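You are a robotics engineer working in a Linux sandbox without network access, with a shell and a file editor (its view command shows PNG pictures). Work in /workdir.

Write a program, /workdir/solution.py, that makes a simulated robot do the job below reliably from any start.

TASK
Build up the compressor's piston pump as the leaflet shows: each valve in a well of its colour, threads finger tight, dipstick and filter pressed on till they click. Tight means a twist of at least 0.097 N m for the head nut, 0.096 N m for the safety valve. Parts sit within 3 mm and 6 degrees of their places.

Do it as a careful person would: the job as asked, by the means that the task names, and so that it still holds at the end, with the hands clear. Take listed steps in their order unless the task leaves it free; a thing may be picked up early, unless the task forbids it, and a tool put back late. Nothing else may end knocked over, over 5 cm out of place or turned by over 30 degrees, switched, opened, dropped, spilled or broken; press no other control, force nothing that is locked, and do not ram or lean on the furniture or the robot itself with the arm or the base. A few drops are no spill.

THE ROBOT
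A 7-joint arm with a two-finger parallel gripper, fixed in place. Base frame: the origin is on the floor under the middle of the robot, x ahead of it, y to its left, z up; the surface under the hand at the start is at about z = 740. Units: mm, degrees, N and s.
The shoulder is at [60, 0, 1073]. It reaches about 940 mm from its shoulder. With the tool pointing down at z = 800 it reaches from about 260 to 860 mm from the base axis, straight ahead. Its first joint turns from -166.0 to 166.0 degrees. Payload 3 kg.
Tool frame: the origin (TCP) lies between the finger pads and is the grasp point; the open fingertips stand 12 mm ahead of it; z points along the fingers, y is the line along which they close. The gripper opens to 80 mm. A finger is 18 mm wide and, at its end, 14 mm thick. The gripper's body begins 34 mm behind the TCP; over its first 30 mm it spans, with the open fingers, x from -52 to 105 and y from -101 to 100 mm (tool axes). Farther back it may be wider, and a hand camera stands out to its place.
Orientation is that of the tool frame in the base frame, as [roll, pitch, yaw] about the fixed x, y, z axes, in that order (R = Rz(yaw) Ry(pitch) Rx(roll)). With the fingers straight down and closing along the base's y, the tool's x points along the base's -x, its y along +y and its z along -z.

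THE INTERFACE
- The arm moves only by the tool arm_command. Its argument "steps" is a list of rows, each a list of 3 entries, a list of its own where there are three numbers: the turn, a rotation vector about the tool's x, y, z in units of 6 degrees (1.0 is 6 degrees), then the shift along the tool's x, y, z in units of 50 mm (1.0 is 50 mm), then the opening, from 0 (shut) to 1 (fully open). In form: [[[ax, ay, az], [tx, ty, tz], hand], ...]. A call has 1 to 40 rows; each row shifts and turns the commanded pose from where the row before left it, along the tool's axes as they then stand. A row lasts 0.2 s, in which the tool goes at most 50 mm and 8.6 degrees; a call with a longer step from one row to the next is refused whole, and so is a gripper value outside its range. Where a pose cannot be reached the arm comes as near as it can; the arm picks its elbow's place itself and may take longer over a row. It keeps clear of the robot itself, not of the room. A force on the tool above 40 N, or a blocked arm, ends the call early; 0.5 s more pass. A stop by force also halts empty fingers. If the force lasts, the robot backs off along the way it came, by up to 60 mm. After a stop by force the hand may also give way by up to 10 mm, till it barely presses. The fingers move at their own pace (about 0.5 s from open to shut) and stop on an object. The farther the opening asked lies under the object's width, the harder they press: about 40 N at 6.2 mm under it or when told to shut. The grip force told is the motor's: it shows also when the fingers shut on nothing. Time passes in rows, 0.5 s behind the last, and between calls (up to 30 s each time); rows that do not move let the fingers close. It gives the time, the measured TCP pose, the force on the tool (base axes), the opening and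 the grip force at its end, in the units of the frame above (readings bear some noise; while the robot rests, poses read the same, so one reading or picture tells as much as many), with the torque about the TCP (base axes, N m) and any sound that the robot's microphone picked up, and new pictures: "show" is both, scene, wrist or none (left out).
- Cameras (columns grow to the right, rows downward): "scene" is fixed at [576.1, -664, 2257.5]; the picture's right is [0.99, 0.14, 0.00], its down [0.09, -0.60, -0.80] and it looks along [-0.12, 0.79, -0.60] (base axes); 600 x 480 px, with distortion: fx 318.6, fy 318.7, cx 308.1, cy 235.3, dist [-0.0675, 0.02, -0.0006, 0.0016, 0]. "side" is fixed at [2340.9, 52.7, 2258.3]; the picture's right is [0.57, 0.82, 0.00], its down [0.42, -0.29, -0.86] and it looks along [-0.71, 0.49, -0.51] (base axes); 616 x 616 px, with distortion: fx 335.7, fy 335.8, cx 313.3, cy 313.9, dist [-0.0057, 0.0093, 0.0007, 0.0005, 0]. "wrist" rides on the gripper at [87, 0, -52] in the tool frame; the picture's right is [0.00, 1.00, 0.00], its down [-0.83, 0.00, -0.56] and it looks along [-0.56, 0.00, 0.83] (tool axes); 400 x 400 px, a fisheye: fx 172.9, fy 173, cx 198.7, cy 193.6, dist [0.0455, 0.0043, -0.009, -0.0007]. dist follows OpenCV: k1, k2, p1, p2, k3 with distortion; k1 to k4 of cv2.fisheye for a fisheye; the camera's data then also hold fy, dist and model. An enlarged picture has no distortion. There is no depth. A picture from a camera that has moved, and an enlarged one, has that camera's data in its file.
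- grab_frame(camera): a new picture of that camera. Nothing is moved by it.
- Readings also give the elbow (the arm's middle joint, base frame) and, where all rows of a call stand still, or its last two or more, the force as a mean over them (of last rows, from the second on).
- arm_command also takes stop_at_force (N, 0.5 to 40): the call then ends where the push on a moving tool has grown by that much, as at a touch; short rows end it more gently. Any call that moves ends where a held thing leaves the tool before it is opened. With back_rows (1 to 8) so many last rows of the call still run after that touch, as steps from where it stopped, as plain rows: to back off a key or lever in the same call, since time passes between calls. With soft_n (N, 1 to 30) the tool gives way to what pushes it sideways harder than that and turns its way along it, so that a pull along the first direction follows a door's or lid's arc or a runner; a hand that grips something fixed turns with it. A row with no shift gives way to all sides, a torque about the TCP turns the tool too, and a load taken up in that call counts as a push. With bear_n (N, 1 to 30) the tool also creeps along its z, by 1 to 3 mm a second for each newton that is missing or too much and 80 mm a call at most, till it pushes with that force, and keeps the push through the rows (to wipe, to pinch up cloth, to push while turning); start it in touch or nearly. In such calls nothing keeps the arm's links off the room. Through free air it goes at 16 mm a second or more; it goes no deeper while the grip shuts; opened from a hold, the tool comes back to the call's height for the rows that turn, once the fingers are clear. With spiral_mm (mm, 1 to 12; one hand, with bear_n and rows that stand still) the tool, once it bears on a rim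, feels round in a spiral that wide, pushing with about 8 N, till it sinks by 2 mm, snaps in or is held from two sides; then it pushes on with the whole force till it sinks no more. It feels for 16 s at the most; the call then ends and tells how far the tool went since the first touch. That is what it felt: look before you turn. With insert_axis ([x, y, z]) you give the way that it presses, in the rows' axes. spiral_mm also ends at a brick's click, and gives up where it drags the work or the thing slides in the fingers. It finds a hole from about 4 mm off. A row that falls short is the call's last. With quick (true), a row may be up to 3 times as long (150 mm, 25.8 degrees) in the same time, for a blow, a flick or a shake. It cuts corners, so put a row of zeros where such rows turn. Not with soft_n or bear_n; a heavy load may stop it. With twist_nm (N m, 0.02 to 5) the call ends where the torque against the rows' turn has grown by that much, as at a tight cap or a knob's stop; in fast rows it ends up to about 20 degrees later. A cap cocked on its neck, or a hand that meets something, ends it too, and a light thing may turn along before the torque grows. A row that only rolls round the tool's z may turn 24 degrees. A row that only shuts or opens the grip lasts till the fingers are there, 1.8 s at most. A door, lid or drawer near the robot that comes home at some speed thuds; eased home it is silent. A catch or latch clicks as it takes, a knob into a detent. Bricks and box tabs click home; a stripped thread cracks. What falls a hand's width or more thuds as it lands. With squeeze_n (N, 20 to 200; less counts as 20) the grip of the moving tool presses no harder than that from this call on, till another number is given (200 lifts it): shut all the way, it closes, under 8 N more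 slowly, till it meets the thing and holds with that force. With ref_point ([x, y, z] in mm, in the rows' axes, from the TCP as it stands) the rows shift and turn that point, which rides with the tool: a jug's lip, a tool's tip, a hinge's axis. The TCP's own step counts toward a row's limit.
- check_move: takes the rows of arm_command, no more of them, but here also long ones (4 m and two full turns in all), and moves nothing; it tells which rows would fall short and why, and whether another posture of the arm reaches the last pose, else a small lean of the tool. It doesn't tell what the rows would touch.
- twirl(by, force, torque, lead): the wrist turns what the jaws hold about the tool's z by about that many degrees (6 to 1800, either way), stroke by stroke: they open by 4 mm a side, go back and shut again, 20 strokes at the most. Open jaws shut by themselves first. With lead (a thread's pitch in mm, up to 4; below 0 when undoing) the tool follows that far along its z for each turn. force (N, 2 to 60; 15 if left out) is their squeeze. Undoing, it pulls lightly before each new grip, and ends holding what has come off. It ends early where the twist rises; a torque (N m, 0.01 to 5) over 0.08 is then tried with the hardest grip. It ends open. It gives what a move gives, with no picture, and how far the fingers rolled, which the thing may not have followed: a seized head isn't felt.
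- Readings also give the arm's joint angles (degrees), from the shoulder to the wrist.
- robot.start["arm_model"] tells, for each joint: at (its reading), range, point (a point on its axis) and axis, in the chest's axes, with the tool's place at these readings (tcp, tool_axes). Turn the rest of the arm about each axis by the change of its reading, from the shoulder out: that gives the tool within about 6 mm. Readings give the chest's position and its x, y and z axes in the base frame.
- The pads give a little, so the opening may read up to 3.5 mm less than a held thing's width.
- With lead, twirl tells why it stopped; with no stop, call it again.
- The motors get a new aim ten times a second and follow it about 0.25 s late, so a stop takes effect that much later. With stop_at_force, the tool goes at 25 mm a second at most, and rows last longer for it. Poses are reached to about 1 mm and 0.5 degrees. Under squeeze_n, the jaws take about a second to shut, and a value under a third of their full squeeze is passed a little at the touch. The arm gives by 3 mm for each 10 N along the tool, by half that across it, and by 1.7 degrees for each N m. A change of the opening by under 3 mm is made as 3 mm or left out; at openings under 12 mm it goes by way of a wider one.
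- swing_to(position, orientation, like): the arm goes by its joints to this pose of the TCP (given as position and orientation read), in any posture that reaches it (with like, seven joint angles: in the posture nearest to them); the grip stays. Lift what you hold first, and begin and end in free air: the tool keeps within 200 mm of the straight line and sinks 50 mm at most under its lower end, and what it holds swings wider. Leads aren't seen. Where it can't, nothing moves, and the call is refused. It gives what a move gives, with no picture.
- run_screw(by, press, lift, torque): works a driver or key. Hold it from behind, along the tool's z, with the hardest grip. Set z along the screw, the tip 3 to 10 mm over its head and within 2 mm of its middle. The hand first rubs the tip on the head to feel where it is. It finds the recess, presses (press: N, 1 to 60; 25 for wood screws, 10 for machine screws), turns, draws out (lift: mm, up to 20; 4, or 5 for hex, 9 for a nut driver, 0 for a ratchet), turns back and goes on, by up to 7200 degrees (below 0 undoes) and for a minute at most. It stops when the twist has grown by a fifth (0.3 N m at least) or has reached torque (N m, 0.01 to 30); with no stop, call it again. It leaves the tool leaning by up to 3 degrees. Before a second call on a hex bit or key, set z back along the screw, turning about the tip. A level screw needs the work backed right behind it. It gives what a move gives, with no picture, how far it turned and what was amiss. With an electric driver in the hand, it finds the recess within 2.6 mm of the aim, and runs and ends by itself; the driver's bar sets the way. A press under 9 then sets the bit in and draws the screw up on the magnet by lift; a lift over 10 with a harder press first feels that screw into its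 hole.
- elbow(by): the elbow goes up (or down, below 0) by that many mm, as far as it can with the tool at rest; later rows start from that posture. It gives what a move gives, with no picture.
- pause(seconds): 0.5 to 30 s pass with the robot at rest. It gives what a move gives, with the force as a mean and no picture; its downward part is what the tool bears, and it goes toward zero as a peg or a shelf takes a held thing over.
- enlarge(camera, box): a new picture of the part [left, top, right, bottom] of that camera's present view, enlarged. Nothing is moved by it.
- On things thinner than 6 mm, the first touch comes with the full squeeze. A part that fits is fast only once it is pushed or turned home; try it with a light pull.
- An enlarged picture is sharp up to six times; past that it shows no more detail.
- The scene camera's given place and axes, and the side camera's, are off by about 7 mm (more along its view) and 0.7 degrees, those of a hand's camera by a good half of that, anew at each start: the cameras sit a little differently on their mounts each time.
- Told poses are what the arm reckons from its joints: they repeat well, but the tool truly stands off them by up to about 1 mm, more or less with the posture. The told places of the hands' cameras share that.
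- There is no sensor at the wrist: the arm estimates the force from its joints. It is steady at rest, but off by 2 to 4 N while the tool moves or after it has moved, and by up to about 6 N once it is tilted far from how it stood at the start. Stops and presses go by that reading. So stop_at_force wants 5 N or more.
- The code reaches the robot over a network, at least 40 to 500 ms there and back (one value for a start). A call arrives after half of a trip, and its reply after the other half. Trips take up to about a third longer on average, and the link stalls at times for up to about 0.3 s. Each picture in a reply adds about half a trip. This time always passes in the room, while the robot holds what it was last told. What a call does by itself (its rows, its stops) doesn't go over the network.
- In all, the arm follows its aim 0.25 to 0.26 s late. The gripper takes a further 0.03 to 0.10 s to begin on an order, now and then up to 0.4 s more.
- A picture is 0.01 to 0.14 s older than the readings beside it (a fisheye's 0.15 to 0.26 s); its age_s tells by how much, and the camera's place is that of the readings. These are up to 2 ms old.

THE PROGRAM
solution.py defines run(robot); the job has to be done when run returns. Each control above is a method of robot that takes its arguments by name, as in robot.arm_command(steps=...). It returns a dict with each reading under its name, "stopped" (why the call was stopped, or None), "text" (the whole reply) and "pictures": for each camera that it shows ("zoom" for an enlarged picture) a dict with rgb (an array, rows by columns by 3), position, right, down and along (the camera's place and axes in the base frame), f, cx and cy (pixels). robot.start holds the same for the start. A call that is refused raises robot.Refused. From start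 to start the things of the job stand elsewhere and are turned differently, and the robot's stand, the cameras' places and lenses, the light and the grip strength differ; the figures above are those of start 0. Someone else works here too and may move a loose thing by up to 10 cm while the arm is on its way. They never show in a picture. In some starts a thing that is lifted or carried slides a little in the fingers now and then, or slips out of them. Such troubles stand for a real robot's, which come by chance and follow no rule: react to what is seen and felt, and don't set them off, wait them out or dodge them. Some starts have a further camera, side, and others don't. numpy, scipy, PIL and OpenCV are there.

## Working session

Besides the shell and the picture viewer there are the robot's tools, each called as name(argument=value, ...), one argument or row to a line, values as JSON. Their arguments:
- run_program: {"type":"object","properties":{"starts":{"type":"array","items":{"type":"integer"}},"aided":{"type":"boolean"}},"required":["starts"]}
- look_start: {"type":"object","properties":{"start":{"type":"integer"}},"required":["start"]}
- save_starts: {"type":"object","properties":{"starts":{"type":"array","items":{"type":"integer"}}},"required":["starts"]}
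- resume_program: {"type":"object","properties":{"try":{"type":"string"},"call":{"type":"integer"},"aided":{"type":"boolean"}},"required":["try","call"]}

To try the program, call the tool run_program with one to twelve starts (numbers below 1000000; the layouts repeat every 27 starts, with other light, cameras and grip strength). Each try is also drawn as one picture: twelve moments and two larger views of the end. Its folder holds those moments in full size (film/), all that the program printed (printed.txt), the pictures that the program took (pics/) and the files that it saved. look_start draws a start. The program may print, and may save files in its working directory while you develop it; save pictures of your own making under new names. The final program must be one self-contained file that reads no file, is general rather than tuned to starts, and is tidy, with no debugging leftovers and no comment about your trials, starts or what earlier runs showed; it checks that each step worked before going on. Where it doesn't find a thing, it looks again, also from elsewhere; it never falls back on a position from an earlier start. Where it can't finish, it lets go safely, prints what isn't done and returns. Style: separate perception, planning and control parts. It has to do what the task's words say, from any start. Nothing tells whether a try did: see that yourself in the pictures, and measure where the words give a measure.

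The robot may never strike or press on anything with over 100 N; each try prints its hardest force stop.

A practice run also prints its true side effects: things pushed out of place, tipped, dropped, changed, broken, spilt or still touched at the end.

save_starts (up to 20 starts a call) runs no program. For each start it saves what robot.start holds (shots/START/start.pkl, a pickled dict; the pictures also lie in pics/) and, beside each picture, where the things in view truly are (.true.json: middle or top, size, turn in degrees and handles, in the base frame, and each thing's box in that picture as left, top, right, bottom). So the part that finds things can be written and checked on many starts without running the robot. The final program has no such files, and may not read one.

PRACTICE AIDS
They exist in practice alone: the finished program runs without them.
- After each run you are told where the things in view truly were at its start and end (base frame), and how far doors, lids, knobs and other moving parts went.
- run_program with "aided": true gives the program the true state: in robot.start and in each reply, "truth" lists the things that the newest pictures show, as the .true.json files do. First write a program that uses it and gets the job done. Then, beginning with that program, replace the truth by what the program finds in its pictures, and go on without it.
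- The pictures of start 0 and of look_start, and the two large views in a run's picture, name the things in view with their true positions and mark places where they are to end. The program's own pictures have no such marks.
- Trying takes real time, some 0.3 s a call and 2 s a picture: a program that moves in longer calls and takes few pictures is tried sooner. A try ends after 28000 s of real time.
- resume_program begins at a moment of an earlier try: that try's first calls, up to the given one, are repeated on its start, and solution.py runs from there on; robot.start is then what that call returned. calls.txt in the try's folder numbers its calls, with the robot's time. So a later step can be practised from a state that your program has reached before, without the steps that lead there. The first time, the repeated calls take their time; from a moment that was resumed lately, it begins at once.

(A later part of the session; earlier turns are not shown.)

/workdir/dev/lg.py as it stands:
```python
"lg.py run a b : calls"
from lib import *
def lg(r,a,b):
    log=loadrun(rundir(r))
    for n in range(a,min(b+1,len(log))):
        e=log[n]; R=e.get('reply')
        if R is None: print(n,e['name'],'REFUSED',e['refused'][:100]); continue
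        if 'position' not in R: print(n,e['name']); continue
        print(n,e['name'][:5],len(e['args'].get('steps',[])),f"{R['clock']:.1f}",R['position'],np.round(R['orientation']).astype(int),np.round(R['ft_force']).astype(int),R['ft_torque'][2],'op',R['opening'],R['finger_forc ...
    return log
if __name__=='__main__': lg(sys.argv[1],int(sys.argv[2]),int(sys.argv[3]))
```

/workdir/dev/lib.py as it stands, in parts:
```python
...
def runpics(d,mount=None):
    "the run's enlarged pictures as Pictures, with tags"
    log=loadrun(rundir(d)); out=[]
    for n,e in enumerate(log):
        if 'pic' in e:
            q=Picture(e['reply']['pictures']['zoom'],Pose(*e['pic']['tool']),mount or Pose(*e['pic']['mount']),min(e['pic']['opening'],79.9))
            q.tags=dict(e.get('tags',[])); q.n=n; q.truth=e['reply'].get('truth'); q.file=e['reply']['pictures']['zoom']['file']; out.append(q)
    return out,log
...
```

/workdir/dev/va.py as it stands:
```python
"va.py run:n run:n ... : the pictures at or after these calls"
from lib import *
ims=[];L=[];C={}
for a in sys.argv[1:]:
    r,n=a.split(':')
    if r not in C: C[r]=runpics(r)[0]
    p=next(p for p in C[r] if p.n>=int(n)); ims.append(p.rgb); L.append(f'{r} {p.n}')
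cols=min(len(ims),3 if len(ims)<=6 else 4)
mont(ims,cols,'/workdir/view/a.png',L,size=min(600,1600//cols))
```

```bash
cd /workdir/dev && python va.py 043.24:263 043.24:249 043.14:872 043.26:847 043.3:117 043.3:122 && python lg.py 043.3 119 128; cat ../src/g_scout.py
```

```text
119 arm_c 8 174.9 [254.3, 376.5, 1035.4] [180   0   3] [ 1  0 -3] 0.13 op 79.8 0.1  
120 swing 0 176.9 [255.9, 376.8, 1035.0] [-166   32  -39] [-1  1 -3] 0.05 op 79.8 0.1  
121 arm_c 8 179.3 [254.6, 376.7, 812.7] [-166   32  -39] [ 1 -2 -2] 0.03 op 66.8 0.0  
122 enlarge
123 arm_c 14 183.3 [255.0, 378.3, 767.6] [-166   32  -40] [-1  1 -1] 0.13 op 66.8 0.2  
124 arm_c 17 185.5 [255.1, 378.2, 765.1] [-166   32  -40] [-1  0 -2] 0.1 op 66.8 0.0  stopped in row 7: the force on the tool changed by
125 arm_c 2 186.6 [255.1, 378.3, 765.0] [-166   32  -40] [-2  0  1] 0.08 op 66.7 0.1  
126 arm_c 3 190.6 [255.2, 378.0, 764.2] [-166   32  -40] [-1  1 -4] 0.03 op 0.0 0.2  
127 arm_c 3 192.3 [255.5, 378.0, 764.6] [-166   32  -40] [ 0  1 -2] 0.05 op 61.7 0.1  
128 arm_c 10 195.0 [254.7, 378.5, 1035.2] [-166   32  -40] [-1  1 -2] 0.08 op 61.9 0.2  


class Scout:
    """Takes the hand camera where it has to look, and keeps the scene up to date."""

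    WIDE = (99, 90, 299, 290)
    FINGERS = (105, 170, 295, 340)
    ROUND_THE_PUMP = [(-390, -110), (-390, 130), (-130, 150), (-130, -140),
                      (130, -140), (130, 150), (390, 130), (390, -110)]
    FARTHER_OUT = [(600, 0), (260, 0), (0, 120), (0, -120), (-260, 0), (-600, 0)]
    SURE, POSSIBLE = 0.45, 0.25  # how well a thing has to fit its pictures

    def __init__(self, arm, eye, scene, planner):
        self.arm, self.eye, self.scene, self.planner = arm, eye, scene, planner
        self.doubts = []  # things that were made out but poorly, each with how well it fitted
        self.misses = []  # things that were not there when the hand came for them

    def view(self, picture):
        return View(picture, self.scene.colour, self.scene.level)

    def go_to(self, tool):
        """Takes the open hand to a pose. Returns whether it got there."""
        self.arm.rise()
        if self.arm.opening_aim < FULL_OPENING:
            self.arm.set_opening(FULL_OPENING)
        try:
            self.arm.travel(tool)
        except OutOfReach:
            return False
        return True

    def overlook(self, target, twist=0.0):
        """A wide picture of the bench round a point, or None where the arm cannot get one."""
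        spot = polar_pose(bearing(target - SHOULDER), np.clip(radius_of(target), 400, 850), self.scene.level)
        tool = self.planner.viewpoint(spot.p, self.eye.mount, twist)
        return self.eye.zoom(self.WIDE) if tool and self.go_to(tool) else None

    def close_pictures(self, thing, margin):
        return [self.eye.look(thing.corners(), margin)
                for tool in self.planner.closeups(thing) if self.go_to(tool)]

    def find_pump(self):
        """Finds the pump, and with it the bench's height and how the camera sits on the hand."""
        middle = bearing(self.arm.pose.p - SHOULDER) / 2
        pictures = []
        for angle in sorted(range(-60, 121, 30), key=lambda angle: abs(angle - middle)):
            target = polar_pose(angle, 550, 0).p
            for least in (0.4, 0.6):
                picture = self.overlook(target)
                if picture is None:
                    break
                if least < 0.5:
                    self.eye.mount = rough_mount(self.eye.zoom(self.FINGERS))[0]
                    picture.camera = picture.tool @ self.eye.mount
                pictures.append(picture)
                self.scene.colour = bench_colour(pictures)
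                likeness, pose = best_of(self.view(picture).spot(PUMP_KIND.looks[0], self.scene.level))
                if pose is None or likeness < least:
                    break
                target = pose.p
            else:
                fits = [locate(Body(PUMP, guess), [picture], (12, 12, 3, 0, 0, 5), slack=2.5)
                        for guess in alike(pose, 180)]
                fits.sort(key=lambda fit: -fit[1])
                if any(self.measure_pump(pose) for pose, agreement in fits if agreement > 0.4):
                    return
        raise Trouble("the pump was not found")

    def measure_pump(self, pose):
        """Looks at the pump from four sides. Returns whether it is there and faces that way."""
        fingers = [self.eye.look(self.arm.pose @ (dots((-9, 9), (40 * side, 54 * side), 3) + z * Z), 4)
                   for side in (1, -1) for z in [np.array([[-9], [9], [9], [-9]])]]
        outline = pose @ np.vstack([dots((-70, 70), (-30, 30), 0), dots((-70, 70), (-30, 30), 50), OIL_HOLE])
        pictures = [self.eye.look(outline)
                    for azimuth in bearing(pose.p - SHOULDER) + np.array([-50, 20, 90, 160])
                    if self.go_to(Pose(pose.p + 175 * Z + 35 * heading(azimuth), fingers_down(azimuth)))]
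        if len(pictures) < 2:
            return False
        pose = locate(Body(PUMP, pose), pictures, (4, 4, 5, 0, 0, 2))[0]
        mount, pose, agreement = calibrate(self.eye.mount, pose, fingers, pictures)
        reversed_agreement = refine(Body(PUMP, alike(pose, 180)[1]), pictures, (1, 1, 1, 0, 0, 1))[1]
        tag('pumpag', ag=agreement[:len(pictures)].mean(), rev=reversed_agreement)
        if agreement[:len(pictures)].mean() < max(0.5, reversed_agreement):
            return False
        self.eye.mount, self.scene.level = mount, pose.p[2] - DECK_HEIGHT
        self.scene.pump = Body(PUMP, pose)
        self.scene.fixtures.append(self.scene.pump)
        return True

    def is_new(self, thing, eye):
        """Whether a thing is lacking, and is not a known one seen again."""
        scene = self.scene
        return (scene.lacks(thing.kind) and not scene.knows(thing, eye)
                and not scene.covers(thing.middle[None] + 2.5 * Z, eye)[0])

    def looks_of(self, kind):
        return kind.looks if kind in self.scene.strayed or kind is LEAFLET_KIND else kind.looks[:1]

    def sightings(self, view, kinds, level):
        """What seems to show of these kinds at a level, the likeliest first."""
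        scene, eye = self.scene, view.picture.camera.p

        def is_open(points):
            is_borne = level == scene.level or scene.pump.distance(points * (1, 1, 0) + scene.level * Z) < 1
            return is_borne & (apart(points, SHOULDER) < 1150) & ~scene.covers(points + 3 * Z, eye)
        found = [(likeness, Thing(kind.shape, pose, kind)) for kind in kinds for look in self.looks_of(kind)
                 for likeness, pose in view.spot(look, level, kind.count + 2, is_open)
                 if likeness > (0.55 if kind in scene.strayed else 0.72)]
        return sorted(found, key=lambda pair: -pair[0])

    def examine(self, target, twist, levels):
        """Looks at these levels round a point for the things whose places are not known."""
        scene, picture = self.scene, self.overlook(target, twist)
        if picture is None:
            return
        view, eye, strays, tried = self.view(picture), picture.camera.p, [], []
        scene.map_bench(view)
        for level in levels:
            kinds = [kind for kind in BENCH_KINDS
                     if scene.lacks(kind) and (level == scene.level or kind in scene.strayed)]
            for likeness, thing in self.sightings(view, kinds, level):
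                kind, middle = thing.kind, thing.middle
                if not self.is_new(thing, eye) or any(
                        other.kind is kind and np.linalg.norm(other.middle - middle) < 10 for other in tried):
                    continue
                if kind is LEAFLET_KIND:
                    behind = scene.pump.pose.inverse() @ thing.pose
                    if likeness > 0.87 and behind.p[1] > 100 and abs(behind.yaw) < 20:
                        scene.add(thing)
                    continue
                tried.append(thing)
                zoom = self.view(self.eye.look(thing.corners(), 14))
                fit, thing = make_out(kind, self.looks_of(kind), [zoom], level, middle, scene.bodies())
                tag('confirm', kind=kind.name, wide=likeness, fit=fit, at=middle, level=level)
                if kind in scene.strayed and fit > 0.6 * self.POSSIBLE:
                    strays.append((fit, thing, level))
                else:
                    self.take_in(fit, thing, view)
        for fit, thing, level in sorted(strays, key=lambda stray: -stray[0])[:3]:
            if self.is_new(thing, eye):
                self.take_in(*self.study(fit, thing, level), view)

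    def study(self, fit, thing, level):
        """Makes a thing out anew from close by, where the arm can get there."""
        kind, pictures = thing.kind, self.close_pictures(thing, 30)
        if pictures:
            views = [self.view(picture) for picture in pictures]
            fit, thing = make_out(kind, kind.looks, views, level, thing.middle, self.scene.bodies())
            if thing:
                thing.check_ends(pictures)
        return fit, thing

    def take_in(self, fit, thing, view):
        """Adds a thing that shows in a view to the scene or to the doubts, as well as it fits."""
        scene = self.scene
        if thing is None or scene.knows(thing, thing.middle + Z):
            return
        fit -= 0.1 * sum(miss.kind is thing.kind and np.linalg.norm(miss.middle - thing.middle) < 5
                         for miss in self.misses)
        if fit > self.SURE:
            self.accept(thing, view)
        elif fit > self.POSSIBLE:
            self.doubts.append((fit, thing, view))

    def accept(self, thing, view):
        scene = self.scene
        scene.add(thing)
        if thing.kind is SAFETY_KIND and thing.pose.tilt < 10 and abs(thing.bottom - scene.level - 31) < 8:
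            scene.replace(BLOCK, block_under(thing, view, scene.level))

    def search(self, kinds, near=None, levels=()):
        """Looks till nothing of these kinds lacks: near a point, at these levels on the pump, and all over.

        What is still lacking then is taken to be the likeliest of the things that were in doubt.
        """
        scene, self.doubts = self.scene, []
        bench, pump = [scene.level], scene.pump.pose
        spots = [pump @ (x, y, 0) for x, y in self.ROUND_THE_PUMP]
        looks = []
        if near is not None:
            spots.sort(key=lambda spot: apart(spot, near))
            looks = [(near, twist, bench) for twist in (0, 135)]
            place = 0 if apart(near, pump.p) < 70 else 2
            looks[place:place] = [(pump.p, twist, levels) for twist in (0, 135)]
        looks += [(spot, 0, bench) for spot in spots + [pump @ (x, y, 0) for x, y in self.FARTHER_OUT]]
        looks += [(spot, 135, bench) for spot in spots]
        for look in looks:
            if any(map(scene.lacks, kinds)):
                self.examine(*look)
        for _, thing, view in sorted(self.doubts, key=lambda doubt: -doubt[0]):
            if self.is_new(thing, thing.middle + 3 * Z) and not scene.displaced_by(thing):
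                self.accept(thing, view)

    def inspect(self, part, step, seat):
        """Measures where a part that was let go in its seat has come to sit, if it can be made out."""
        picture = self.eye.look(part.corners(), 10)
        pose, agreement = locate(part, [picture], (1, 1, 4, 2, 2, step.spin), self.scene.bodies(part))
        tag('inspect', off=np.r_[(seat.inverse() @ pose).p, pose.tilt], agreement=agreement)
        if agreement < 0.5 or step.height_in(seat, pose) > SEATED:
            self.look_round_seat(part, step)

    def look_round_seat(self, part, step):
        """Measures from two sides a part that is in its seat or caught over it. Returns whether it could."""
        pictures, others = self.close_pictures(part, 16), self.scene.bodies(part)
        guesses = [(0, 2), *[(height, 15) for height in np.arange(3, step.entry + 3, 8)]]
        fits = [locate(Body(part.shape, part.pose.shifted(height * Z)), pictures,
                       (2, 2, 6, tilt, tilt, step.spin), others) for height, tilt in guesses]
        agreement, pose = best_of((agreement, pose) for pose, agreement in fits
                                  if agreement > 0.5 and pose.p[2] > part.pose.p[2] - 3)
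        tag('inspect', off=np.r_[(part.pose.inverse() @ (pose or part.pose)).p, (pose or part.pose).tilt], agreement=agreement or 0)
        if pose:
            part.pose = pose
            part.check_ends(pictures)
        return pose is not None
```

View /workdir/view/a.png

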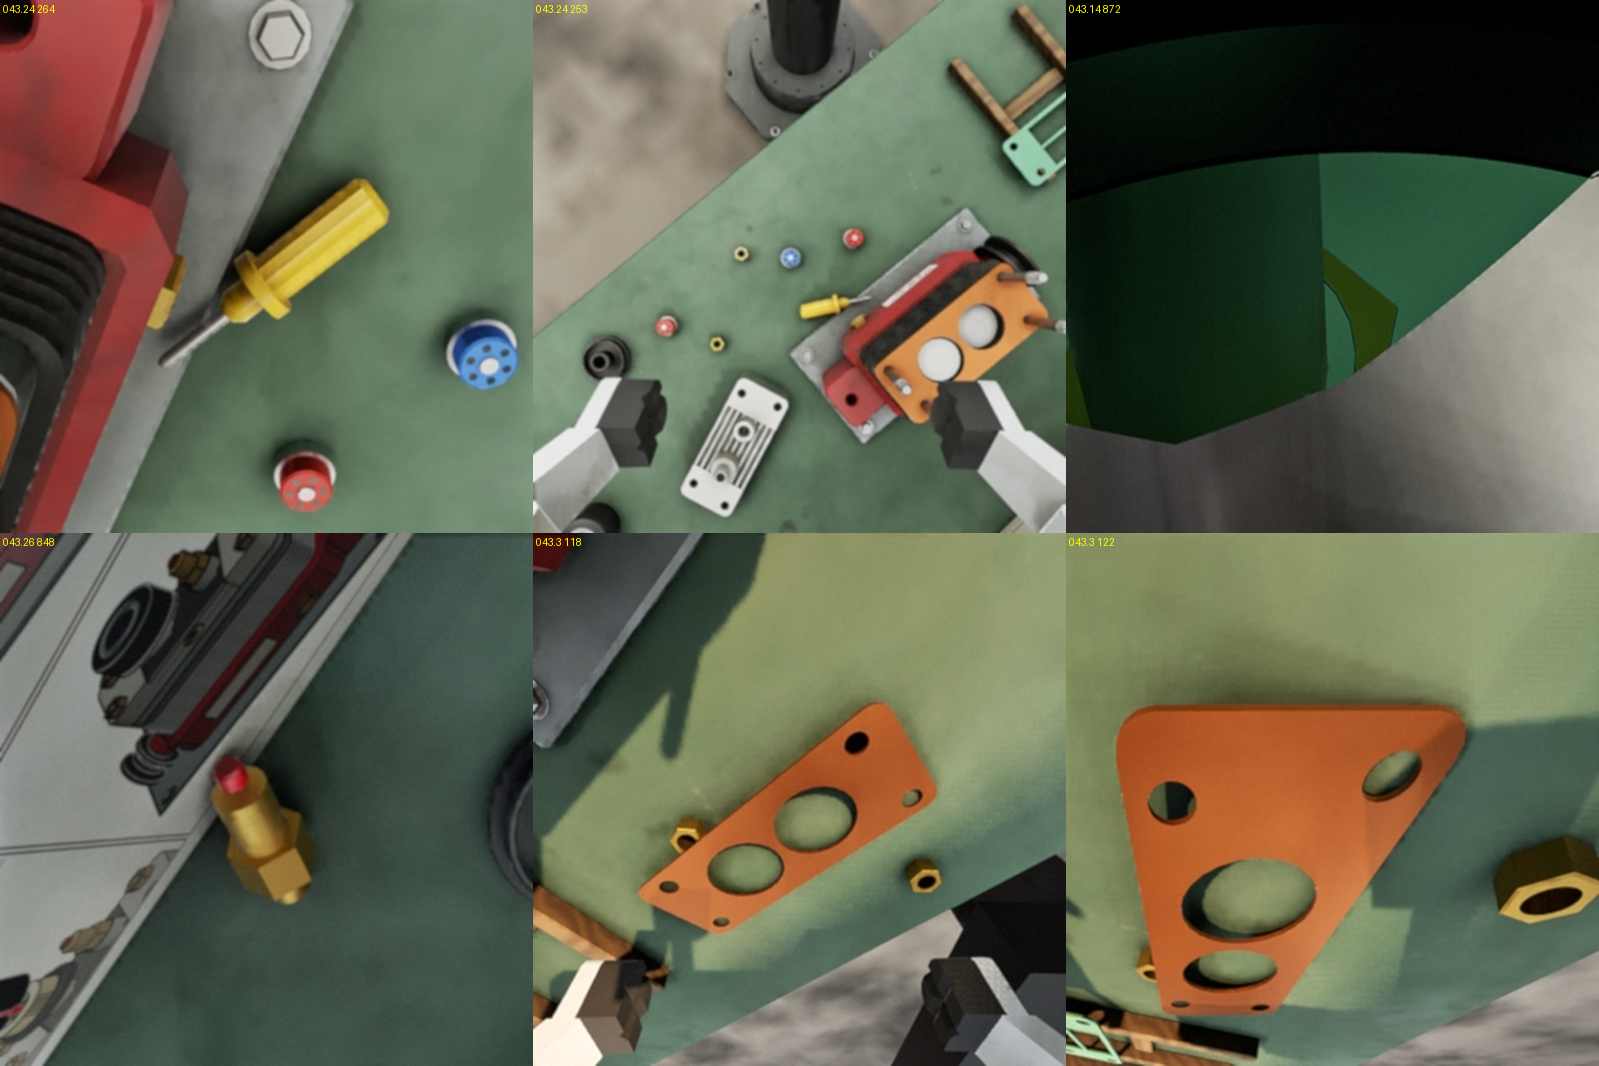

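```bash
cd /workdir/dev && python lg.py 043.14 866 874; python lg.py 043.24 265 272; python - <<'E'
from lib import *
P,log=runpics('043.14')
for p in P:
    if p.n in (870,872): print(p.n,p.tool.p,p.tool.R.round(2).tolist(),'cam',p.camera.p)
E
python va.py 043.14:868 043.14:870 043.14:872; cat ../src/d_z_scene.py
```

```text
866 arm_c 3 1905.2 [628.9, -0.9, 753.3] [-180    0 -149] [ 0 -1  1] 0.12 op 18.0 32.7  
867 arm_c 4 1906.7 [629.7, -1.1, 765.4] [-180    0 -149] [ 1 -2  0] -0.04 op 18.0 33.0  
868 enlarge
869 arm_c 34 1915.3 [502.0, 171.8, 1006.7] [ 125   90 -115] [-2 -3 -1] 0.17 op 18.0 33.2  
870 enlarge
871 arm_c 17 1919.6 [501.9, 171.7, 934.6] [ 126   90 -114] [-2 -2  0] 0.19 op 18.0 32.2  
872 enlarge
873 arm_c 32 1927.9 [629.2, -1.2, 786.5] [ 180    0 -120] [ 1 -1 -1] 0.13 op 18.0 33.0  
874 arm_c 7 1930.0 [629.0, -1.7, 758.0] [ 180    0 -120] [ 1 -1 -1] 0.24 op 18.0 33.3  
265 arm_c 7 395.3 [655.9, 93.7, 1034.7] [-180    0  -21] [ 2 -1  1] -0.08 op 79.4 0.1  
266 arm_c 3 396.8 [655.9, 93.8, 1034.8] [-180    0  -21] [ 2 -1  1] -0.08 op 1.1 0.1  
267 swing 0 399.8 [653.2, 85.3, 1035.0] [-180   22 -135] [ 1  0 -2] -0.12 op 1.1 0.0  
268 arm_c 9 402.2 [653.3, 85.5, 791.6] [-180   22 -135] [ 2  0 -2] -0.14 op 1.1 0.0  
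269 arm_c 15 405.1 [653.7, 86.5, 772.0] [-180   22 -135] [ 1 -2 -1] -0.07 op 1.1 0.2  stopped in row 12: the force on the tool changed b
270 arm_c 5 406.7 [654.0, 86.5, 771.7] [-180   22 -135] [ 0 -2  5] -0.05 op 1.1 0.1  
271 arm_c 28 412.9 [639.2, 6.5, 767.9] [ 180   22 -135] [1 0 0] -0.17 op 1.1 0.1  
272 arm_c 5 414.5 [638.6, 6.3, 797.4] [ 180   22 -135] [ 2  0 -1] -0.04 op 1.1 0.0  
870 [ 501.59  172.02 1007.44] [[-0.0, -0.87, -0.49], [-0.0, -0.49, 0.87], [-1.0, 0.0, -0.0]] cam [526.1  125.04 923.06]
872 [501.18 172.07 935.36] [[-0.0, -0.87, -0.49], [-0.0, -0.49, 0.87], [-1.0, 0.0, -0.0]] cam [525.7  125.14 850.96]


@dataclass(eq=False)
class Thing(Body):
    kind: Kind

    def measure(self, pictures, reach, yaw, others, tilt=0.0):
        """Fits the thing's edges, on the level unless it may tilt. Returns pose and agreement."""
        if self.kind.period == ROUND and abs(self.pose.R[2, 2]) > 0.99:
            yaw = 0
        return locate(self, pictures, (reach, reach, tilt / 3, tilt, tilt, yaw), others, Pose(self.middle))

    def check_ends(self, pictures):
        """Turns a nut's pose over if close pictures show that its countersink is at the other end."""
        over, votes = Pose(10 * Z, turn(180 * X)), []
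        for picture in pictures if self.kind is NUT_KIND else ():
            pose = refine(Body(NUT_OUTSIDE, self.pose), [picture], (0.5, 0.5, 0.5, 3, 3, 3))[0]
            for end, is_underside in ((pose, True), (pose @ over, False)):
                if unit(end.p - picture.camera.p) @ end.R[:, 2] > 0.55:
                    pixels = picture.project(end @ np.array([circle(4.7, 0), circle(5.4, 0)]))
                    inner, outer = np.log(sample(picture.smooth, pixels) + 20)
                    votes.append(is_underside != (np.median(np.abs(inner - outer).mean(1)) > 0.13))
        is_wrong = sum(votes) > len(votes) / 2
        if is_wrong:
            self.pose = self.pose @ over
        return is_wrong


def make_out(kind, looks, views, level, near, others):
    """How well a thing of this kind fits these views near a point, and the thing as it fits best.

    In one view it is taken to rest at the level; in several it may also lean, or lie higher.
    """
    pictures, rated = [view.picture for view in views], []

    def rate(look, guess, spin, tilt):
        thing = Thing(kind.shape, guess, kind)
        thing.pose, agreement = thing.measure(pictures, 3, spin, others, tilt)
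        fit = agreement * likeness_in(views, look, thing.pose) * (thing.middle[2] > level - 4.5)
        return fit * (0.9 if tilt else 1), thing

    for look in looks:
        reach = look.size / 2 + 20
        spin = 30 if look.period == 60 else max(5, 300 / look.size)
        yaws = range(0, 360, 45 if look.size < 25 else 180) if look.period == 360 else [0]
        for _, seen in views[0].spot(look, level, 1, lambda points: apart(points, near) < reach):
            frame = seen @ look.resting.inverse()
            guesses = [frame @ Pose.level((0, 0, 0), yaw) @ look.resting for yaw in yaws]
            resting = [rate(look, guess, spin, 0) for guess in guesses]
            rated += resting
            if len(views) > 1:
                best = sorted(zip(resting, guesses), key=lambda pair: -pair[0][0])[:2]
                rated += [rate(look, settle(views, look, guess), spin, 6) for _, guess in best]
    return max(rated, key=lambda pair: pair[0], default=(0.0, None))


def block_under(valve, view, level):
    """The drilled block in which a safety valve stands, turned as a view shows it."""
    places = dots([valve.pose.p[0]], [valve.pose.p[1]], 0) + np.outer(range(0, 360, 6), Z)
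    scores, rated = view.match(BLOCK_LOOK, places, level), []
    for place in places[np.argsort(-scores)[:8]]:
        guess = Body(BLOCK, Pose.level((*place[:2], level), place[2]))
        pose, agreement = refine(guess, [view.picture], (2, 2, 0, 0, 0, 3), [valve])
        rated.append((agreement * likeness_in([view], BLOCK_LOOK, pose), pose))
    return Body(BLOCK, max(rated, key=lambda pair: pair[0])[1])


class Scene:
    """What is known to be where. Its maps have the robot in their middle."""

    CELL, SIZE = 2.5, 1000

    def __init__(self):
        self.level = 740.0  # the bench's top
        self.colour = None  # the bench's colour
        self.bench = np.zeros((self.SIZE, self.SIZE), np.uint8)  # where the bench has been seen
        self.pump = None
        self.fixtures = [Body(Shape([post(115, 0, 1200)]), Pose(SHOULDER * (1, 1, 0)))]
        self.loose, self.fitted = [], []
        self.strayed = set()  # the kinds of which a thing has fallen or been moved

    def bodies(self, without=None):
        return [body for body in self.fixtures + self.loose + self.fitted if body is not without]

    def of_kind(self, kind):
        return [thing for thing in self.loose if thing.kind is kind]

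    def lacks(self, kind):
        return sum(thing.kind is kind for thing in self.loose + self.fitted) < kind.count

    def covers(self, points, eye):
        """Tells for each point whether a known body stands there, or between it and the eye."""
        return np.any([body.hides(points, eye) for body in self.bodies()], axis=0)

    def knows(self, thing, eye):
        """Whether a known thing of the same kind is in line with this one, as seen from the eye."""
        ray = unit(eye - thing.middle)
        return any(other.kind is thing.kind and np.linalg.norm(np.cross(other.middle - thing.middle, ray)) < 9
                   for other in self.loose + self.fitted)

    def displaced_by(self, thing):
        return [other for other in self.loose if thing.distance(other.middle[None])[0] < 0]

    def add(self, thing):
        """Takes in a thing, in place of any that were mere spots on it or that it has knocked away."""
        for other in self.displaced_by(thing):
            self.loose.remove(other)
            if thing.kind in self.strayed:
                self.strayed.add(other.kind)
        self.loose.append(thing)
        if thing.kind in GASKET_KINDS and thing.pose.tilt < 3 and abs(thing.bottom - self.level - 14) < 3:
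            self.fixtures.append(Body(GASKET_REST, thing.pose))

    def forget(self, thing):
        self.loose.remove(thing)
        self.strayed.add(thing.kind)

    def replace(self, shape, *bodies):
        """Puts these fixtures in place of those that have this shape."""
        self.fixtures = [body for body in self.fixtures if body.shape is not shape] + list(bodies)

    def room(self, points, enough, without=None):
        """The least distance from any body to any of these points, up to what is enough."""
        low, high = points.min(0) - enough, points.max(0) + enough
        return min((body.room(points, enough) for body in self.bodies(without)
                    if np.linalg.norm(body.pose.p - np.clip(body.pose.p, low, high)) < body.shape.radius),
                   default=enough)

    def cells(self, points):
        return points[:, :2] / self.CELL + self.SIZE / 2

    def map_bench(self, view):
        pixels = view.picture.centre + dots((-90, 90), (-90, 90), 0)[:, :2]
        cells = self.cells(view.picture.on_level(pixels, self.level))
        warp = cv2.getPerspectiveTransform(np.float32(pixels), np.float32(cells))
        bare = cv2.erode(np.uint8(view.bare), np.ones((5, 5)))
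        self.bench |= cv2.warpPerspective(bare, warp, self.bench.shape, flags=cv2.INTER_NEAREST)


class Relief:
    """Maps of a scene: how high things stand, each made wider by a margin, and the free bench."""

    def __init__(self, scene, without, margin=0.0):
        self.scene, self.heights = scene, np.full(scene.bench.shape, scene.level, np.float32)
        outlines = [body.pose @ solid.skin(8 if solid.is_round else np.inf)
                    for body in scene.bodies(without) for solid in body.shape.solids]
        for points in sorted(outlines, key=lambda points: points[:, 2].max()):
            hull = cv2.convexHull(np.int32(np.round(scene.cells(points))))
            cv2.fillConvexPoly(self.heights, hull, points[:, 2].max())
        is_empty = self.heights < scene.level + 0.5
        bench = cv2.morphologyEx(scene.bench | ~is_empty, cv2.MORPH_CLOSE, np.ones((35, 35)))
        self.free = cv2.distanceTransform(bench * is_empty, cv2.DIST_L2, 3) * scene.CELL
        width = 2 * round(margin / scene.CELL) + 1
        self.heights = cv2.dilate(self.heights, cv2.getStructuringElement(cv2.MORPH_ELLIPSE, (width, width)))

    def read(self, table, points):
        columns, rows = np.int32(np.clip(np.round(self.scene.cells(points)), 0, self.scene.SIZE - 1)).T
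        return table[rows, columns]

    def room(self, points):
        """How far the bare bench extends round each point."""
        return self.read(self.free, points)

    def depth(self, points):
        """How far these points have to be lifted till all are clear."""
        return np.max(self.read(self.heights, points) - points[:, 2])
```

View /workdir/view/a.png

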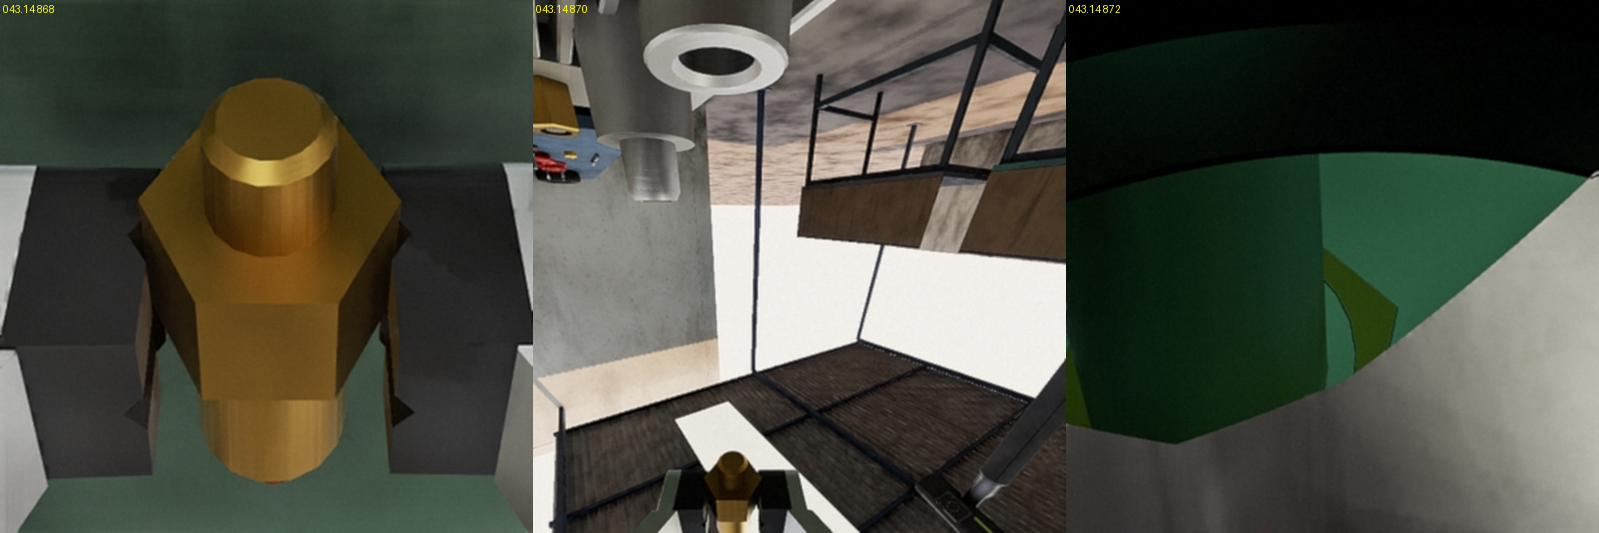

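```bash
cd /workdir && cat dev/wrapper.py && cat dev/rp.py && cat dev/plan.py | head -40
```

```text
# ---------------- development wrapper (not part of the final program) ----------------
import pickle as _pickle, time as _time, traceback as _tb
np.set_printoptions(precision=2,suppress=True,linewidth=200)
class _Tap:
    def __init__(s, robot):
        s._r=robot; s.start=robot.start; s.Refused=robot.Refused; s.log=[]; s.n=0; s.truth={}; s.pics=[]; s.notes=[]
        s.log.append(dict(name='start',args={},reply=s._strip(robot.start)))
    def _strip(s,r):
        if r.get('truth') is not None: s.last_truth=r['truth']
        r=dict(r); r['pictures']={c:{k:v for k,v in p.items() if k!='rgb'} for c,p in r.get('pictures',{}).items()}; return r
    def __getattr__(s,name):
        f=getattr(s._r,name)
        def call(**kw):
            s.n+=1
            try: r=f(**kw)
            except s.Refused as e:
                s.log.append(dict(name=name,args=kw,refused=str(e))); raise
            s.log.append(dict(name=name,args=kw,reply=s._strip(r),real=_time.time())); return r
        return call
_zoom=Eye.zoom
def _tapped_zoom(self,box):
    p=_zoom(self,box); p.n=TAP.n
    TAP.log[-1]['pic']=dict(tool=(p.tool.p,p.tool.R),mount=(self.mount.p,self.mount.R),opening=self.arm.opening); return p
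Eye.zoom=_tapped_zoom
def tag(_t,**kw): TAP.log[-1].setdefault("tags",[]).append((_t,kw))
_run=run
TAP=None
def run(robot):
    global TAP
    TAP=_Tap(robot); t=_time.process_time()
    try: _run(TAP)
    finally:
        _pickle.dump(TAP.log,open('log.pkl','wb')); print('cpu %.0f s, %d calls'%(_time.process_time()-t,TAP.n))
_DIAG=open('diag.txt','w') if __name__!='offline' else None
def diag(*a):
    c=[e for e in TAP.log if 'clock' in e.get('reply',{})][-1]['reply']['clock']
    print(f'[{TAP.n} {c:.0f}s]',*a,file=_DIAG,flush=True)
_tag0=tag
def tag(_t,**kw):
    _tag0(_t,**kw)
    if _t in('press','inspect','tight','pumpag','host'): diag('   ',_t,*[f'{k}={np.round(np.float64(v),2)}' for k,v in kw.items()])
def _wrap(cls,name,after):
    f=getattr(cls,name)
    def g(self,*a,**k):
        t=_time.process_time()
        try: r=f(self,*a,**k)
        except Exception as e:
            if not getattr(e,'told',0): diag('   !!',name,repr(e)); e.told=1
            raise
        after(self,r,_time.process_time()-t,*a,**k); return r
    setattr(cls,name,g)
def _p6(p): return np.round(np.r_[p.p,turn_vector(p.R)],1)
_locate=locate
def locate(body,pictures,*a,**k):
    r=_locate(body,pictures,*a,**k); global _LAST; _LAST=r
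    TAP.log[pictures[-1].n].setdefault('fits',[]).append(([n for n,v in globals().items() if v is body.shape][:1],(body.pose.p,body.pose.R),(r[0].p,r[0].R),r[1])); return r
_wrap(Scout,'measure_pump',lambda s,r,t,*a:diag('pump',r,s.scene.pump and (s.scene.pump.pose.p,round(s.scene.pump.pose.yaw,1)),'mount',s.eye.mount.p))
_tag1=tag
def tag(_t,**kw):
    _tag1(_t,**kw)
    if _t=='confirm': diag('  seen' if kw['fit']>Scout.SURE else '  doubt',kw['kind'],'%.2f %.2f'%(kw['wide'],kw['fit']),kw['at'].round())
_wrap(Scout,'take_in',lambda s,r,t,fit,thing,view:thing and thing.kind in s.scene.strayed and diag('  stray',thing.kind.name,'%.2f'%fit,thing.middle.round(1),'tilt %.0f'%thing.pose.tilt,_truth(thing)))
def _truth(thing):
    T=[t for t in getattr(TAP,'last_truth',None) or [] if t['name'].split()[-1]==thing.kind.name.split()[-1]]
    t=min(T,key=lambda t:np.linalg.norm(t['centre']-thing.middle),default=None); return t and ('true',t['centre'],t['tilt'])
_wrap(Scout,'search',lambda s,r,t,*a,**k:(diag('searched; lacks',[k.name for k in BENCH_KINDS if s.scene.lacks(k)],'cpu %.0f'%t),_tag0('scene',things=[(o.kind.name,o.pose.p,o.pose.R) for o in s.scene.loose]+[('block2',o.pose.p,o.pose.R) for o in s.scene.fixtures if o.shape is BLOCK],pump=(s.scene.pump.pose.p,s.scene.pump.pose.R),bench=np.packbits(s.scene.bench))))
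def _lean(g): return round(float(Pose(axes=g.pose.R@fingers_down(0).T).tilt))
def _g(g): return 'lean %d'%_lean(g),g.pose.p,'w %d roll %d skew %d rake %d floor %.1f'%(g.width,g.roll,g.skew,g.rake,g.floor)
_wrap(Planner,'dragging',lambda s,r,t,part:diag('DRAG',r and (r[0].p-part.middle,180-r[0].tilt,r[1]),'cpu %.0f'%t))
_wrap(Hand,'drag',lambda s,r,t,*a:diag('    dragged',[(np.round(e['reply']['ft_force']).tolist(),(e['reply']['stopped'] or '')[:60]) for e in TAP.log[-4:-1] if 'reply' in e]))
_wrap(Arm,'feel_round',lambda s,r,t,*a,**k:diag('    bear',s.force,s.reply['stopped'],[l for l in s.reply['text'].split('\n') if 'spiral' in l or 'touch' in l or 'sank' in l]))
_wrap(Job,'choose',lambda s,r,t,parts,step,seat:r[1] and diag(step.kind.name.upper(),'direct' if r[1].target else 'MOVE','r %.0f'%radius_of(r[0].pose.p),*_g(r[1].grasp),'cpu %.0f'%t))
_wrap(Hand,'take',lambda s,r,t,part,plan,sq:diag('    took ag %.2f'%_LAST[1],'off',(plan.source.inverse()@part.pose).p.round(1),'op',s.arm.opening))
_wrap(Hand,'look_at_held',lambda s,r,t,reach:(diag('      held',_p6(s.grasp.pose@s.held),'%.2f'%_LAST[1],'lag',s.arm.lag(r)[:3].round(1),'F',s.arm.force.round(),(s.arm.reply['stopped'] or '')[:12])))
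_wrap(Hand,'insert',lambda s,r,t,step,target,*a:diag('    in at',_p6(target.inverse()@s.arm.pose@s.held)))
_wrap(Hand,'screw',lambda s,r,t,*a:diag('    screwed'))
_wrap(Hand,'set_down',lambda s,r,t,target:diag('    set down',target.p.round(),'tilt %.0f'%target.tilt))
_wrap(Job,'run',lambda s,r,t,*a:diag('DONE'))
_wrap(Job,'fit',lambda *a:None)
_wrap(Job,'lose',lambda s,r,t:diag('   lost at',s.missed[1].round(),'pump frame',(s.scene.pump.pose.inverse()@s.missed[1]).round()))
_wrap(Planner,'moving',lambda s,r,t,part,*a:diag('moving',part.kind.name,'r %.0f'%radius_of(part.pose.p),*(_g(r.grasp) if r else [None]),'cpu %.0f'%t))
_wrap(Planner,'carrying',lambda s,r,t,start,goal,*a:diag('    way',r and (len(r),[int(p.p[2]-740) for p in r[::3]]),'cpu %.1f'%t))
_wrap(Hand,'carry',lambda s,r,t,*a:diag('    carried; q',s.arm.reply['joint angles']))
def _blk(s,r,t,thing,view):
    if thing.kind is SAFETY_KIND:
        b=[o for o in s.scene.fixtures if o.shape is BLOCK]; T=[t for t in getattr(TAP,'last_truth',None) or [] if t['name']=='drilled block']
        b and diag('  block',b[0].middle.round(),round(b[0].pose.yaw),T and (T[0]['centre'],T[0]['yaw']))
_wrap(Scout,'accept',_blk)
_wrap(Thing,'check_ends',lambda s,r,t,*a:r and diag('   turned over ->',round(s.pose.tilt),_truth(s)))
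"replay helpers"
from lib import *
def state(r,n):
    P,log=runpics(r); sc=Scene(); KN={k.name:k for k in BENCH_KINDS}
    S=[v for e in log[:n] for k,v in e.get('tags',[]) if k=='scene'] or [v for e in log for k,v in e.get('tags',[]) if k=='scene'][:1]
    d=S[-1]; sc.pump=Body(PUMP,Pose(*d['pump'])); sc.fixtures.append(sc.pump); sc.level=sc.pump.pose.p[2]-DECK_HEIGHT
    for m,p,R in d['things']:
        if m in KN: sc.add(Thing(KN[m].shape,Pose(p,R),KN[m]))
    wide=[p for p in P if np.allclose(log[p.n]['args']['box'],Scout.WIDE)]
    first=next(k for k,e in enumerate(log) if any(t[0]=='pumpag' for t in e.get('tags',[])))
    sc.colour=bench_colour([p for p in wide if p.n<first]); return P,log,sc,wide
from lib import *
import time
SC=pickle.load(open('/workdir/dev/scenes2.pkl','rb')); KN={k.name:k for k in BENCH_KINDS}
def scene_of(s):
    d=SC[s]; sc=Scene(); sc.pump=Body(PUMP,Pose(*d['pump'])); sc.fixtures.append(sc.pump); sc.level=sc.pump.pose.p[2]-DECK_HEIGHT
    for n,p,R in d['things']:
        if n in KN: sc.add(Thing(KN[n].shape,Pose(p,R),KN[n]))
        elif n=='block2': sc.fixtures.append(Body(BLOCK,Pose(p,R)))
        else:
            v=[q for m,q,_ in d['things'] if m=='safety valve'][0]; po=min(alike(Pose(p,R),180),key=lambda a:apart(a@(0,-30,0),v)); sc.fixtures.append(Body(BLOCK,po@Pose(-30*Y)))
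    sc.bench=np.unpackbits(d['bench']).reshape(1000,1000)
    return sc,Planner(Kinematics(d['start']),sc)
def lean_(g): return round(float(Pose(axes=g.pose.R@fingers_down(0).T).tilt))
def move(pl,part,plan,step,seat):
    part.pose=plan.source; hold=plan.grasp.hold(part); t=pl.placing(part,hold,plan.grasp.opening,step,seat)
    if t is None: return 'NOPLACE'
    w=pl.carrying(plan.grasp.at(part).shifted(12*Z),t@hold.inverse(),part,hold,plan.grasp.width)
    part.pose=t; part.pose=t.shifted((pl.scene.level-part.bottom)*Z); return f't{t.tilt:.0f}'+('' if w else 'NOWAY')
def dry(s):
    sc,pl=scene_of(s); J=Job.__new__(Job); J.scene=sc; J.planner=pl; out=[]; t0=time.time(); tc=0
    for part,step in pl.awkward(leaflet_steps()):
        plan=pl.moving(part,step); out.append(f"[{step.kind.name.split()[-1]} r{radius_of(part.pose.p):.0f} "+(f"{lean_(plan.grasp)} c{plan.grasp.cost:.0f} {move(pl,part,plan,step,J.seat_of(step))}]" if plan else "no]"))
    for step in leaflet_steps():
        seat=J.seat_of(step); txt=''; part=None
        for _ in range(5):
            if not sc.of_kind(step.kind): txt+='missing'; break
            part,plan=J.choose(sc.of_kind(step.kind),step,seat)
            if plan is None:
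                way=pl.dragging(part)
                if way is None: txt+=f'FAIL(r{radius_of(part.pose.p):.0f} {(sc.pump.pose.inverse()@part.pose.p)[:2].round()})'; break
                txt+=f'DRAG(r{radius_of(part.pose.p):.0f})'; part.pose=part.pose.shifted(.7*way[1]); continue
            if plan.target:
                txt+=str(lean_(plan.grasp) or ''); part.pose=plan.source; hold=plan.grasp.hold(part); t1=time.time()
                if not pl.carrying(plan.grasp.at(part).shifted(12*Z),plan.target.shifted((step.entry+10)*Z)@hold.inverse(),part,hold,plan.grasp.width): txt+='NOWAY'
                tc+=time.time()-t1; break
            txt+=f'mv{lean_(plan.grasp)}(r{radius_of(part.pose.p):.0f})'+move(pl,part,plan,step,seat)
        if part: part.pose=seat; sc.loose.remove(part); sc.fitted.append(part)
        if txt: out.append(step.kind.name.split()[-1]+':'+txt)
    return f"{s} {time.time()-t0:.0f}s ({tc:.0f}) "+' '.join(out)
if __name__=='__main__':
```

```bash
cd /workdir && cat src/a_geometry.py src/b_shapes.py
```

```text
"""Builds up the compressor's piston pump as its leaflet shows.

The file has five parts: geometry, the models of the parts, perception, planning, control and
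the job itself. Lengths are in mm, angles in degrees and forces in N.
"""
import copy
import functools
import itertools
from dataclasses import dataclass, field

import cv2
import numpy as np
from scipy.ndimage import maximum_filter1d, minimum_filter1d
from scipy.spatial.transform import Rotation

# ======================================================================================
# Geometry
# ======================================================================================

X, Y, Z = np.eye(3)


def turn(vector):
    """The rotation matrix of a rotation vector in degrees."""
    return Rotation.from_rotvec(vector, degrees=True).as_matrix()


def turn_vector(matrix):
    return Rotation.from_matrix(matrix).as_rotvec(degrees=True)


def unit(vector):
    return vector / np.maximum(np.linalg.norm(vector, axis=-1, keepdims=True), 1e-9)


def heading(angle):
    """The level unit vector at this angle from the base's x."""
    return np.array([np.cos(np.radians(angle)), np.sin(np.radians(angle)), 0.0])


def bearing(vector):
    return np.degrees(np.arctan2(vector[1], vector[0]))


def apart(points, point):
    """Distances on the level."""
    return np.linalg.norm((points - point)[..., :2], axis=-1)


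def wrap(angle, period=360.0):
    return (angle + period / 2) % period - period / 2


def swing(start, end):
    """The shortest rotation vector that takes one unit vector to another."""
    normal = np.cross(start, end)
    return unit(normal) * np.degrees(np.arctan2(np.linalg.norm(normal), start @ end))


def fingers_down(azimuth):
    """The tool's axes with the fingers straight down and the hand camera facing that way."""
    return turn(azimuth * Z) @ np.diag([-1.0, 1.0, -1.0])


class Pose:
    """A rigid placement. With @ it places another pose, or points."""

    def __init__(self, position=(0, 0, 0), axes=None):
        self.p = np.array(position, float)
        self.R = np.eye(3) if axes is None else np.array(axes, float)

    @classmethod
    def level(cls, position, yaw):
        return cls(position, turn(yaw * Z))

    def __matmul__(self, other):
        if isinstance(other, Pose):
            return Pose(self.R @ other.p + self.p, self.R @ other.R)
        return np.asarray(other, float) @ self.R.T + self.p

    def inverse(self):
        return Pose(-self.R.T @ self.p, self.R.T)

    def shifted(self, offset):
        """This pose moved along the axes that it is given in."""
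        return Pose(self.p + offset, self.R)

    def nudged(self, step):
        """This pose moved along its own axes (step[:3]) and turned about them (step[3:])."""
        return self @ Pose(step[:3], turn(step[3:]))

    def angle_to(self, other):
        return np.linalg.norm(turn_vector(self.R.T @ other.R))

    @property
    def yaw(self):
        return bearing(self.R[:, 0])

    @property
    def tilt(self):
        return np.degrees(np.arccos(np.clip(self.R[2, 2], -1, 1)))


# ======================================================================================
# Shapes: the room that things take and the edges that they show
# ======================================================================================

BRIGHT, DARK, EITHER = 1, -1, 0  # how the inside of an edge looks against its outside


def passage(start, ray, limits):
    """At which share of their length rays enter and leave the room between each limit and its negative."""
    ray = np.where(np.abs(ray) < 1e-9, 1e-9, ray)
    one, other = (-limits - start) / ray, (limits - start) / ray
    return np.maximum(np.minimum(one, other).max(1), 0), np.minimum(np.maximum(one, other).min(1), 1)


class Solid:
    """A box, or the upright cylinder that fills it."""

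    def __init__(self, low, high, is_round=False):
        low, high = np.minimum(low, high).astype(float), np.maximum(low, high).astype(float)
        self.middle, self.half, self.is_round = (low + high) / 2, (high - low) / 2, is_round

    def hides(self, points, eye):
        """Tells for each point whether this solid stands between it and the eye."""
        half = np.maximum(self.half - 0.35, 0.05)
        start, ray = points - self.middle, eye - points
        enter, leave = passage(start, ray, half)
        if self.is_round:
            square = (ray[:, :2] ** 2).sum(1) + 1e-12
            nearest = -(ray[:, :2] * start[:, :2]).sum(1) / square
            miss = ((start[:, :2] + nearest[:, None] * ray[:, :2]) ** 2).sum(1)
            chord = np.sqrt(np.maximum(half[0] ** 2 - miss, 0) / square)
            enter, leave = np.maximum(enter, nearest - chord), np.minimum(leave, nearest + chord)
        return enter < leave

    def distance(self, points):
        """How far each point lies outside (above 0) or inside (below 0)."""
        offset = points - self.middle
        gap = np.abs(offset) - self.half
        if self.is_round:
            gap = np.c_[np.hypot(offset[:, 0], offset[:, 1]) - self.half[0], gap[:, 2]]
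        return np.linalg.norm(np.maximum(gap, 0), axis=1) + np.minimum(gap.max(1), 0)

    def skin(self, spacing):
        """Points all over the surface."""
        counts = np.maximum(np.ceil(2 * self.half / spacing), 1).astype(int) + 1
        points = np.stack(np.meshgrid(*[np.linspace(-1, 1, n) for n in counts]), -1).reshape(-1, 3)
        points = points[np.abs(points).max(1) == 1]
        if self.is_round:
            points[:, :2] = unit(points[:, :2]) * np.abs(points[:, :2]).max(1, keepdims=True)
        return self.middle + points * self.half


class Hexagon(Solid):
    """An upright hexagonal prism with bevelled ends."""

    def __init__(self, width, bottom, top, bevel):
        super().__init__((-width / 2, -width / 2, bottom), (width / 2, width / 2, top), is_round=True)
        flats = np.array([heading(angle) for angle in range(30, 360, 60)])
        self.normals = unit(np.vstack([Z, flats[:3], flats + Z])).T
        self.limits = np.repeat([self.half[2], width / 2, (width / 2 + self.half[2] - bevel) / 2 ** 0.5], [1, 3, 6])
        self.edges = np.vstack([hexagon(width - 2 * bevel, bottom), hexagon(width, bottom + bevel),
                                hexagon(width - 2 * bevel, top), hexagon(width, top - bevel),
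                                ridges(width, bottom + 1, top - 1)])

    def hides(self, points, eye):
        return np.less(*passage((points - self.middle) @ self.normals, (eye - points) @ self.normals,
                                self.limits - 0.02))

    def distance(self, points):
        return (np.abs((points - self.middle) @ self.normals) - self.limits).max(1)


def block(length, width, bottom, top, x=0.0, y=0.0):
    return Solid((x - length / 2, y - width / 2, bottom), (x + length / 2, y + width / 2, top))


def post(radius, bottom, top, x=0.0, y=0.0):
    return Solid((x - radius, y - radius, bottom), (x + radius, y + radius, top), is_round=True)


def segment(start, end, look=EITHER, spacing=2.0):
    """Samples of a straight edge: rows of point, direction and look. Its inside is to the left."""
    start, end = np.array(start, float), np.array(end, float)
    count = max(3, int(np.linalg.norm(end - start) / spacing))
    along = (np.arange(count)[:, None] + 0.5) / count
    return np.c_[start + along * (end - start), np.tile([*unit(end - start), look], (count, 1))]


def ring(radius, z, look=EITHER, x=0.0, y=0.0):
    """Samples of a level circle."""
    angles = np.linspace(0, 2 * np.pi, int(16 + 2.5 * radius), endpoint=False)
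    cos, sin, one = np.cos(angles), np.sin(angles), np.ones_like(angles)
    return np.c_[x + radius * cos, y + radius * sin, z * one, -sin, cos, 0 * one, look * one]


def polygon(corners, z, look=EITHER, cut=0.0, spacing=2.0):
    """Samples of a level polygon's sides, less a cut at each corner."""
    corners = np.c_[corners, np.full(len(corners), z)]
    return np.vstack([segment(a + cut * unit(b - a), b - cut * unit(b - a), look, spacing)
                      for a, b in zip(corners, np.roll(corners, -1, 0))])


def rectangle(length, width, z, look=EITHER, cut=0.5, x=0.0, y=0.0):
    corners = np.array([(1, 1), (-1, 1), (-1, -1), (1, -1)]) * (length / 2, width / 2) + (x, y)
    return polygon(corners, z, look, cut, spacing=2.5)


def hexagon(across_flats, z, look=EITHER):
    corners = [heading(a)[:2] * across_flats / np.sqrt(3) for a in range(0, 360, 60)]
    return polygon(corners, z, look, cut=0.6, spacing=0.8)


def ridges(across_flats, bottom, top):
    """Samples of the six upright edges of a hexagon."""
    corners = [heading(angle) * across_flats / np.sqrt(3) for angle in range(0, 360, 60)]
    return np.vstack([segment(c + bottom * Z, c + top * Z, spacing=1.5) for c in corners])


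class Shape:
    """Solids, the edges on them, and the posts among them whose flanks show as edges too."""

    def __init__(self, solids, edges=(), flanks=()):
        self.solids, self.flanks = list(solids), list(flanks)
        self.edges = np.vstack([np.zeros((0, 7)), *edges])
        self.low = np.min([solid.middle - solid.half for solid in self.solids], axis=0)
        self.high = np.max([solid.middle + solid.half for solid in self.solids], axis=0)
        self.radius = np.linalg.norm(np.maximum(-self.low, self.high))

    def edges_from(self, eye):
        edges = [self.edges]
        for flank in self.flanks:
            toward = (eye - flank.middle) * (1, 1, 0)
            angle = np.degrees(np.arccos(min(1.0, flank.half[0] / np.linalg.norm(toward))))
            for side in (1, -1):
                middle = flank.middle + flank.half[0] * heading(bearing(toward) + side * angle)
                reach = side * (flank.half[2] - 0.5) * Z
                edges.append(segment(middle - reach, middle + reach, spacing=1.0))
        return np.vstack(edges)

    def skin(self, spacing):
        return np.vstack([solid.skin(spacing) for solid in self.solids])


@dataclass(eq=False)
class Body:
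    """A shape at a place."""
    shape: Shape
    pose: Pose

    def hides(self, points, eye):
        local = self.pose.inverse()
        points, eye = local @ points, local @ eye
        return np.any([solid.hides(points, eye) for solid in self.shape.solids], axis=0)

    def distance(self, points):
        points = self.pose.inverse() @ points
        return np.min([solid.distance(points) for solid in self.shape.solids], axis=0)

    def room(self, points, enough):
        """The least distance to any of these points, counted no farther than is enough."""
        local = self.pose.inverse() @ points
        near = np.all((local > self.shape.low - enough) & (local < self.shape.high + enough), axis=1)
        return min(enough, self.distance(points[near]).min()) if near.any() else enough

    def corners(self):
        return self.pose @ self.shape.skin(np.inf)

    @property
    def middle(self):
        return self.pose @ ((self.shape.low + self.shape.high) / 2)

    @property
    def bottom(self):
        """The height of the lowest point."""
        up = self.pose.R[2]
        return self.pose.p[2] + min(
            up @ solid.middle - abs(up[2]) * solid.half[2]
            - np.linalg.norm(up[:2] * solid.half[:2], 2 if solid.is_round else 1)
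            for solid in self.shape.solids)
```

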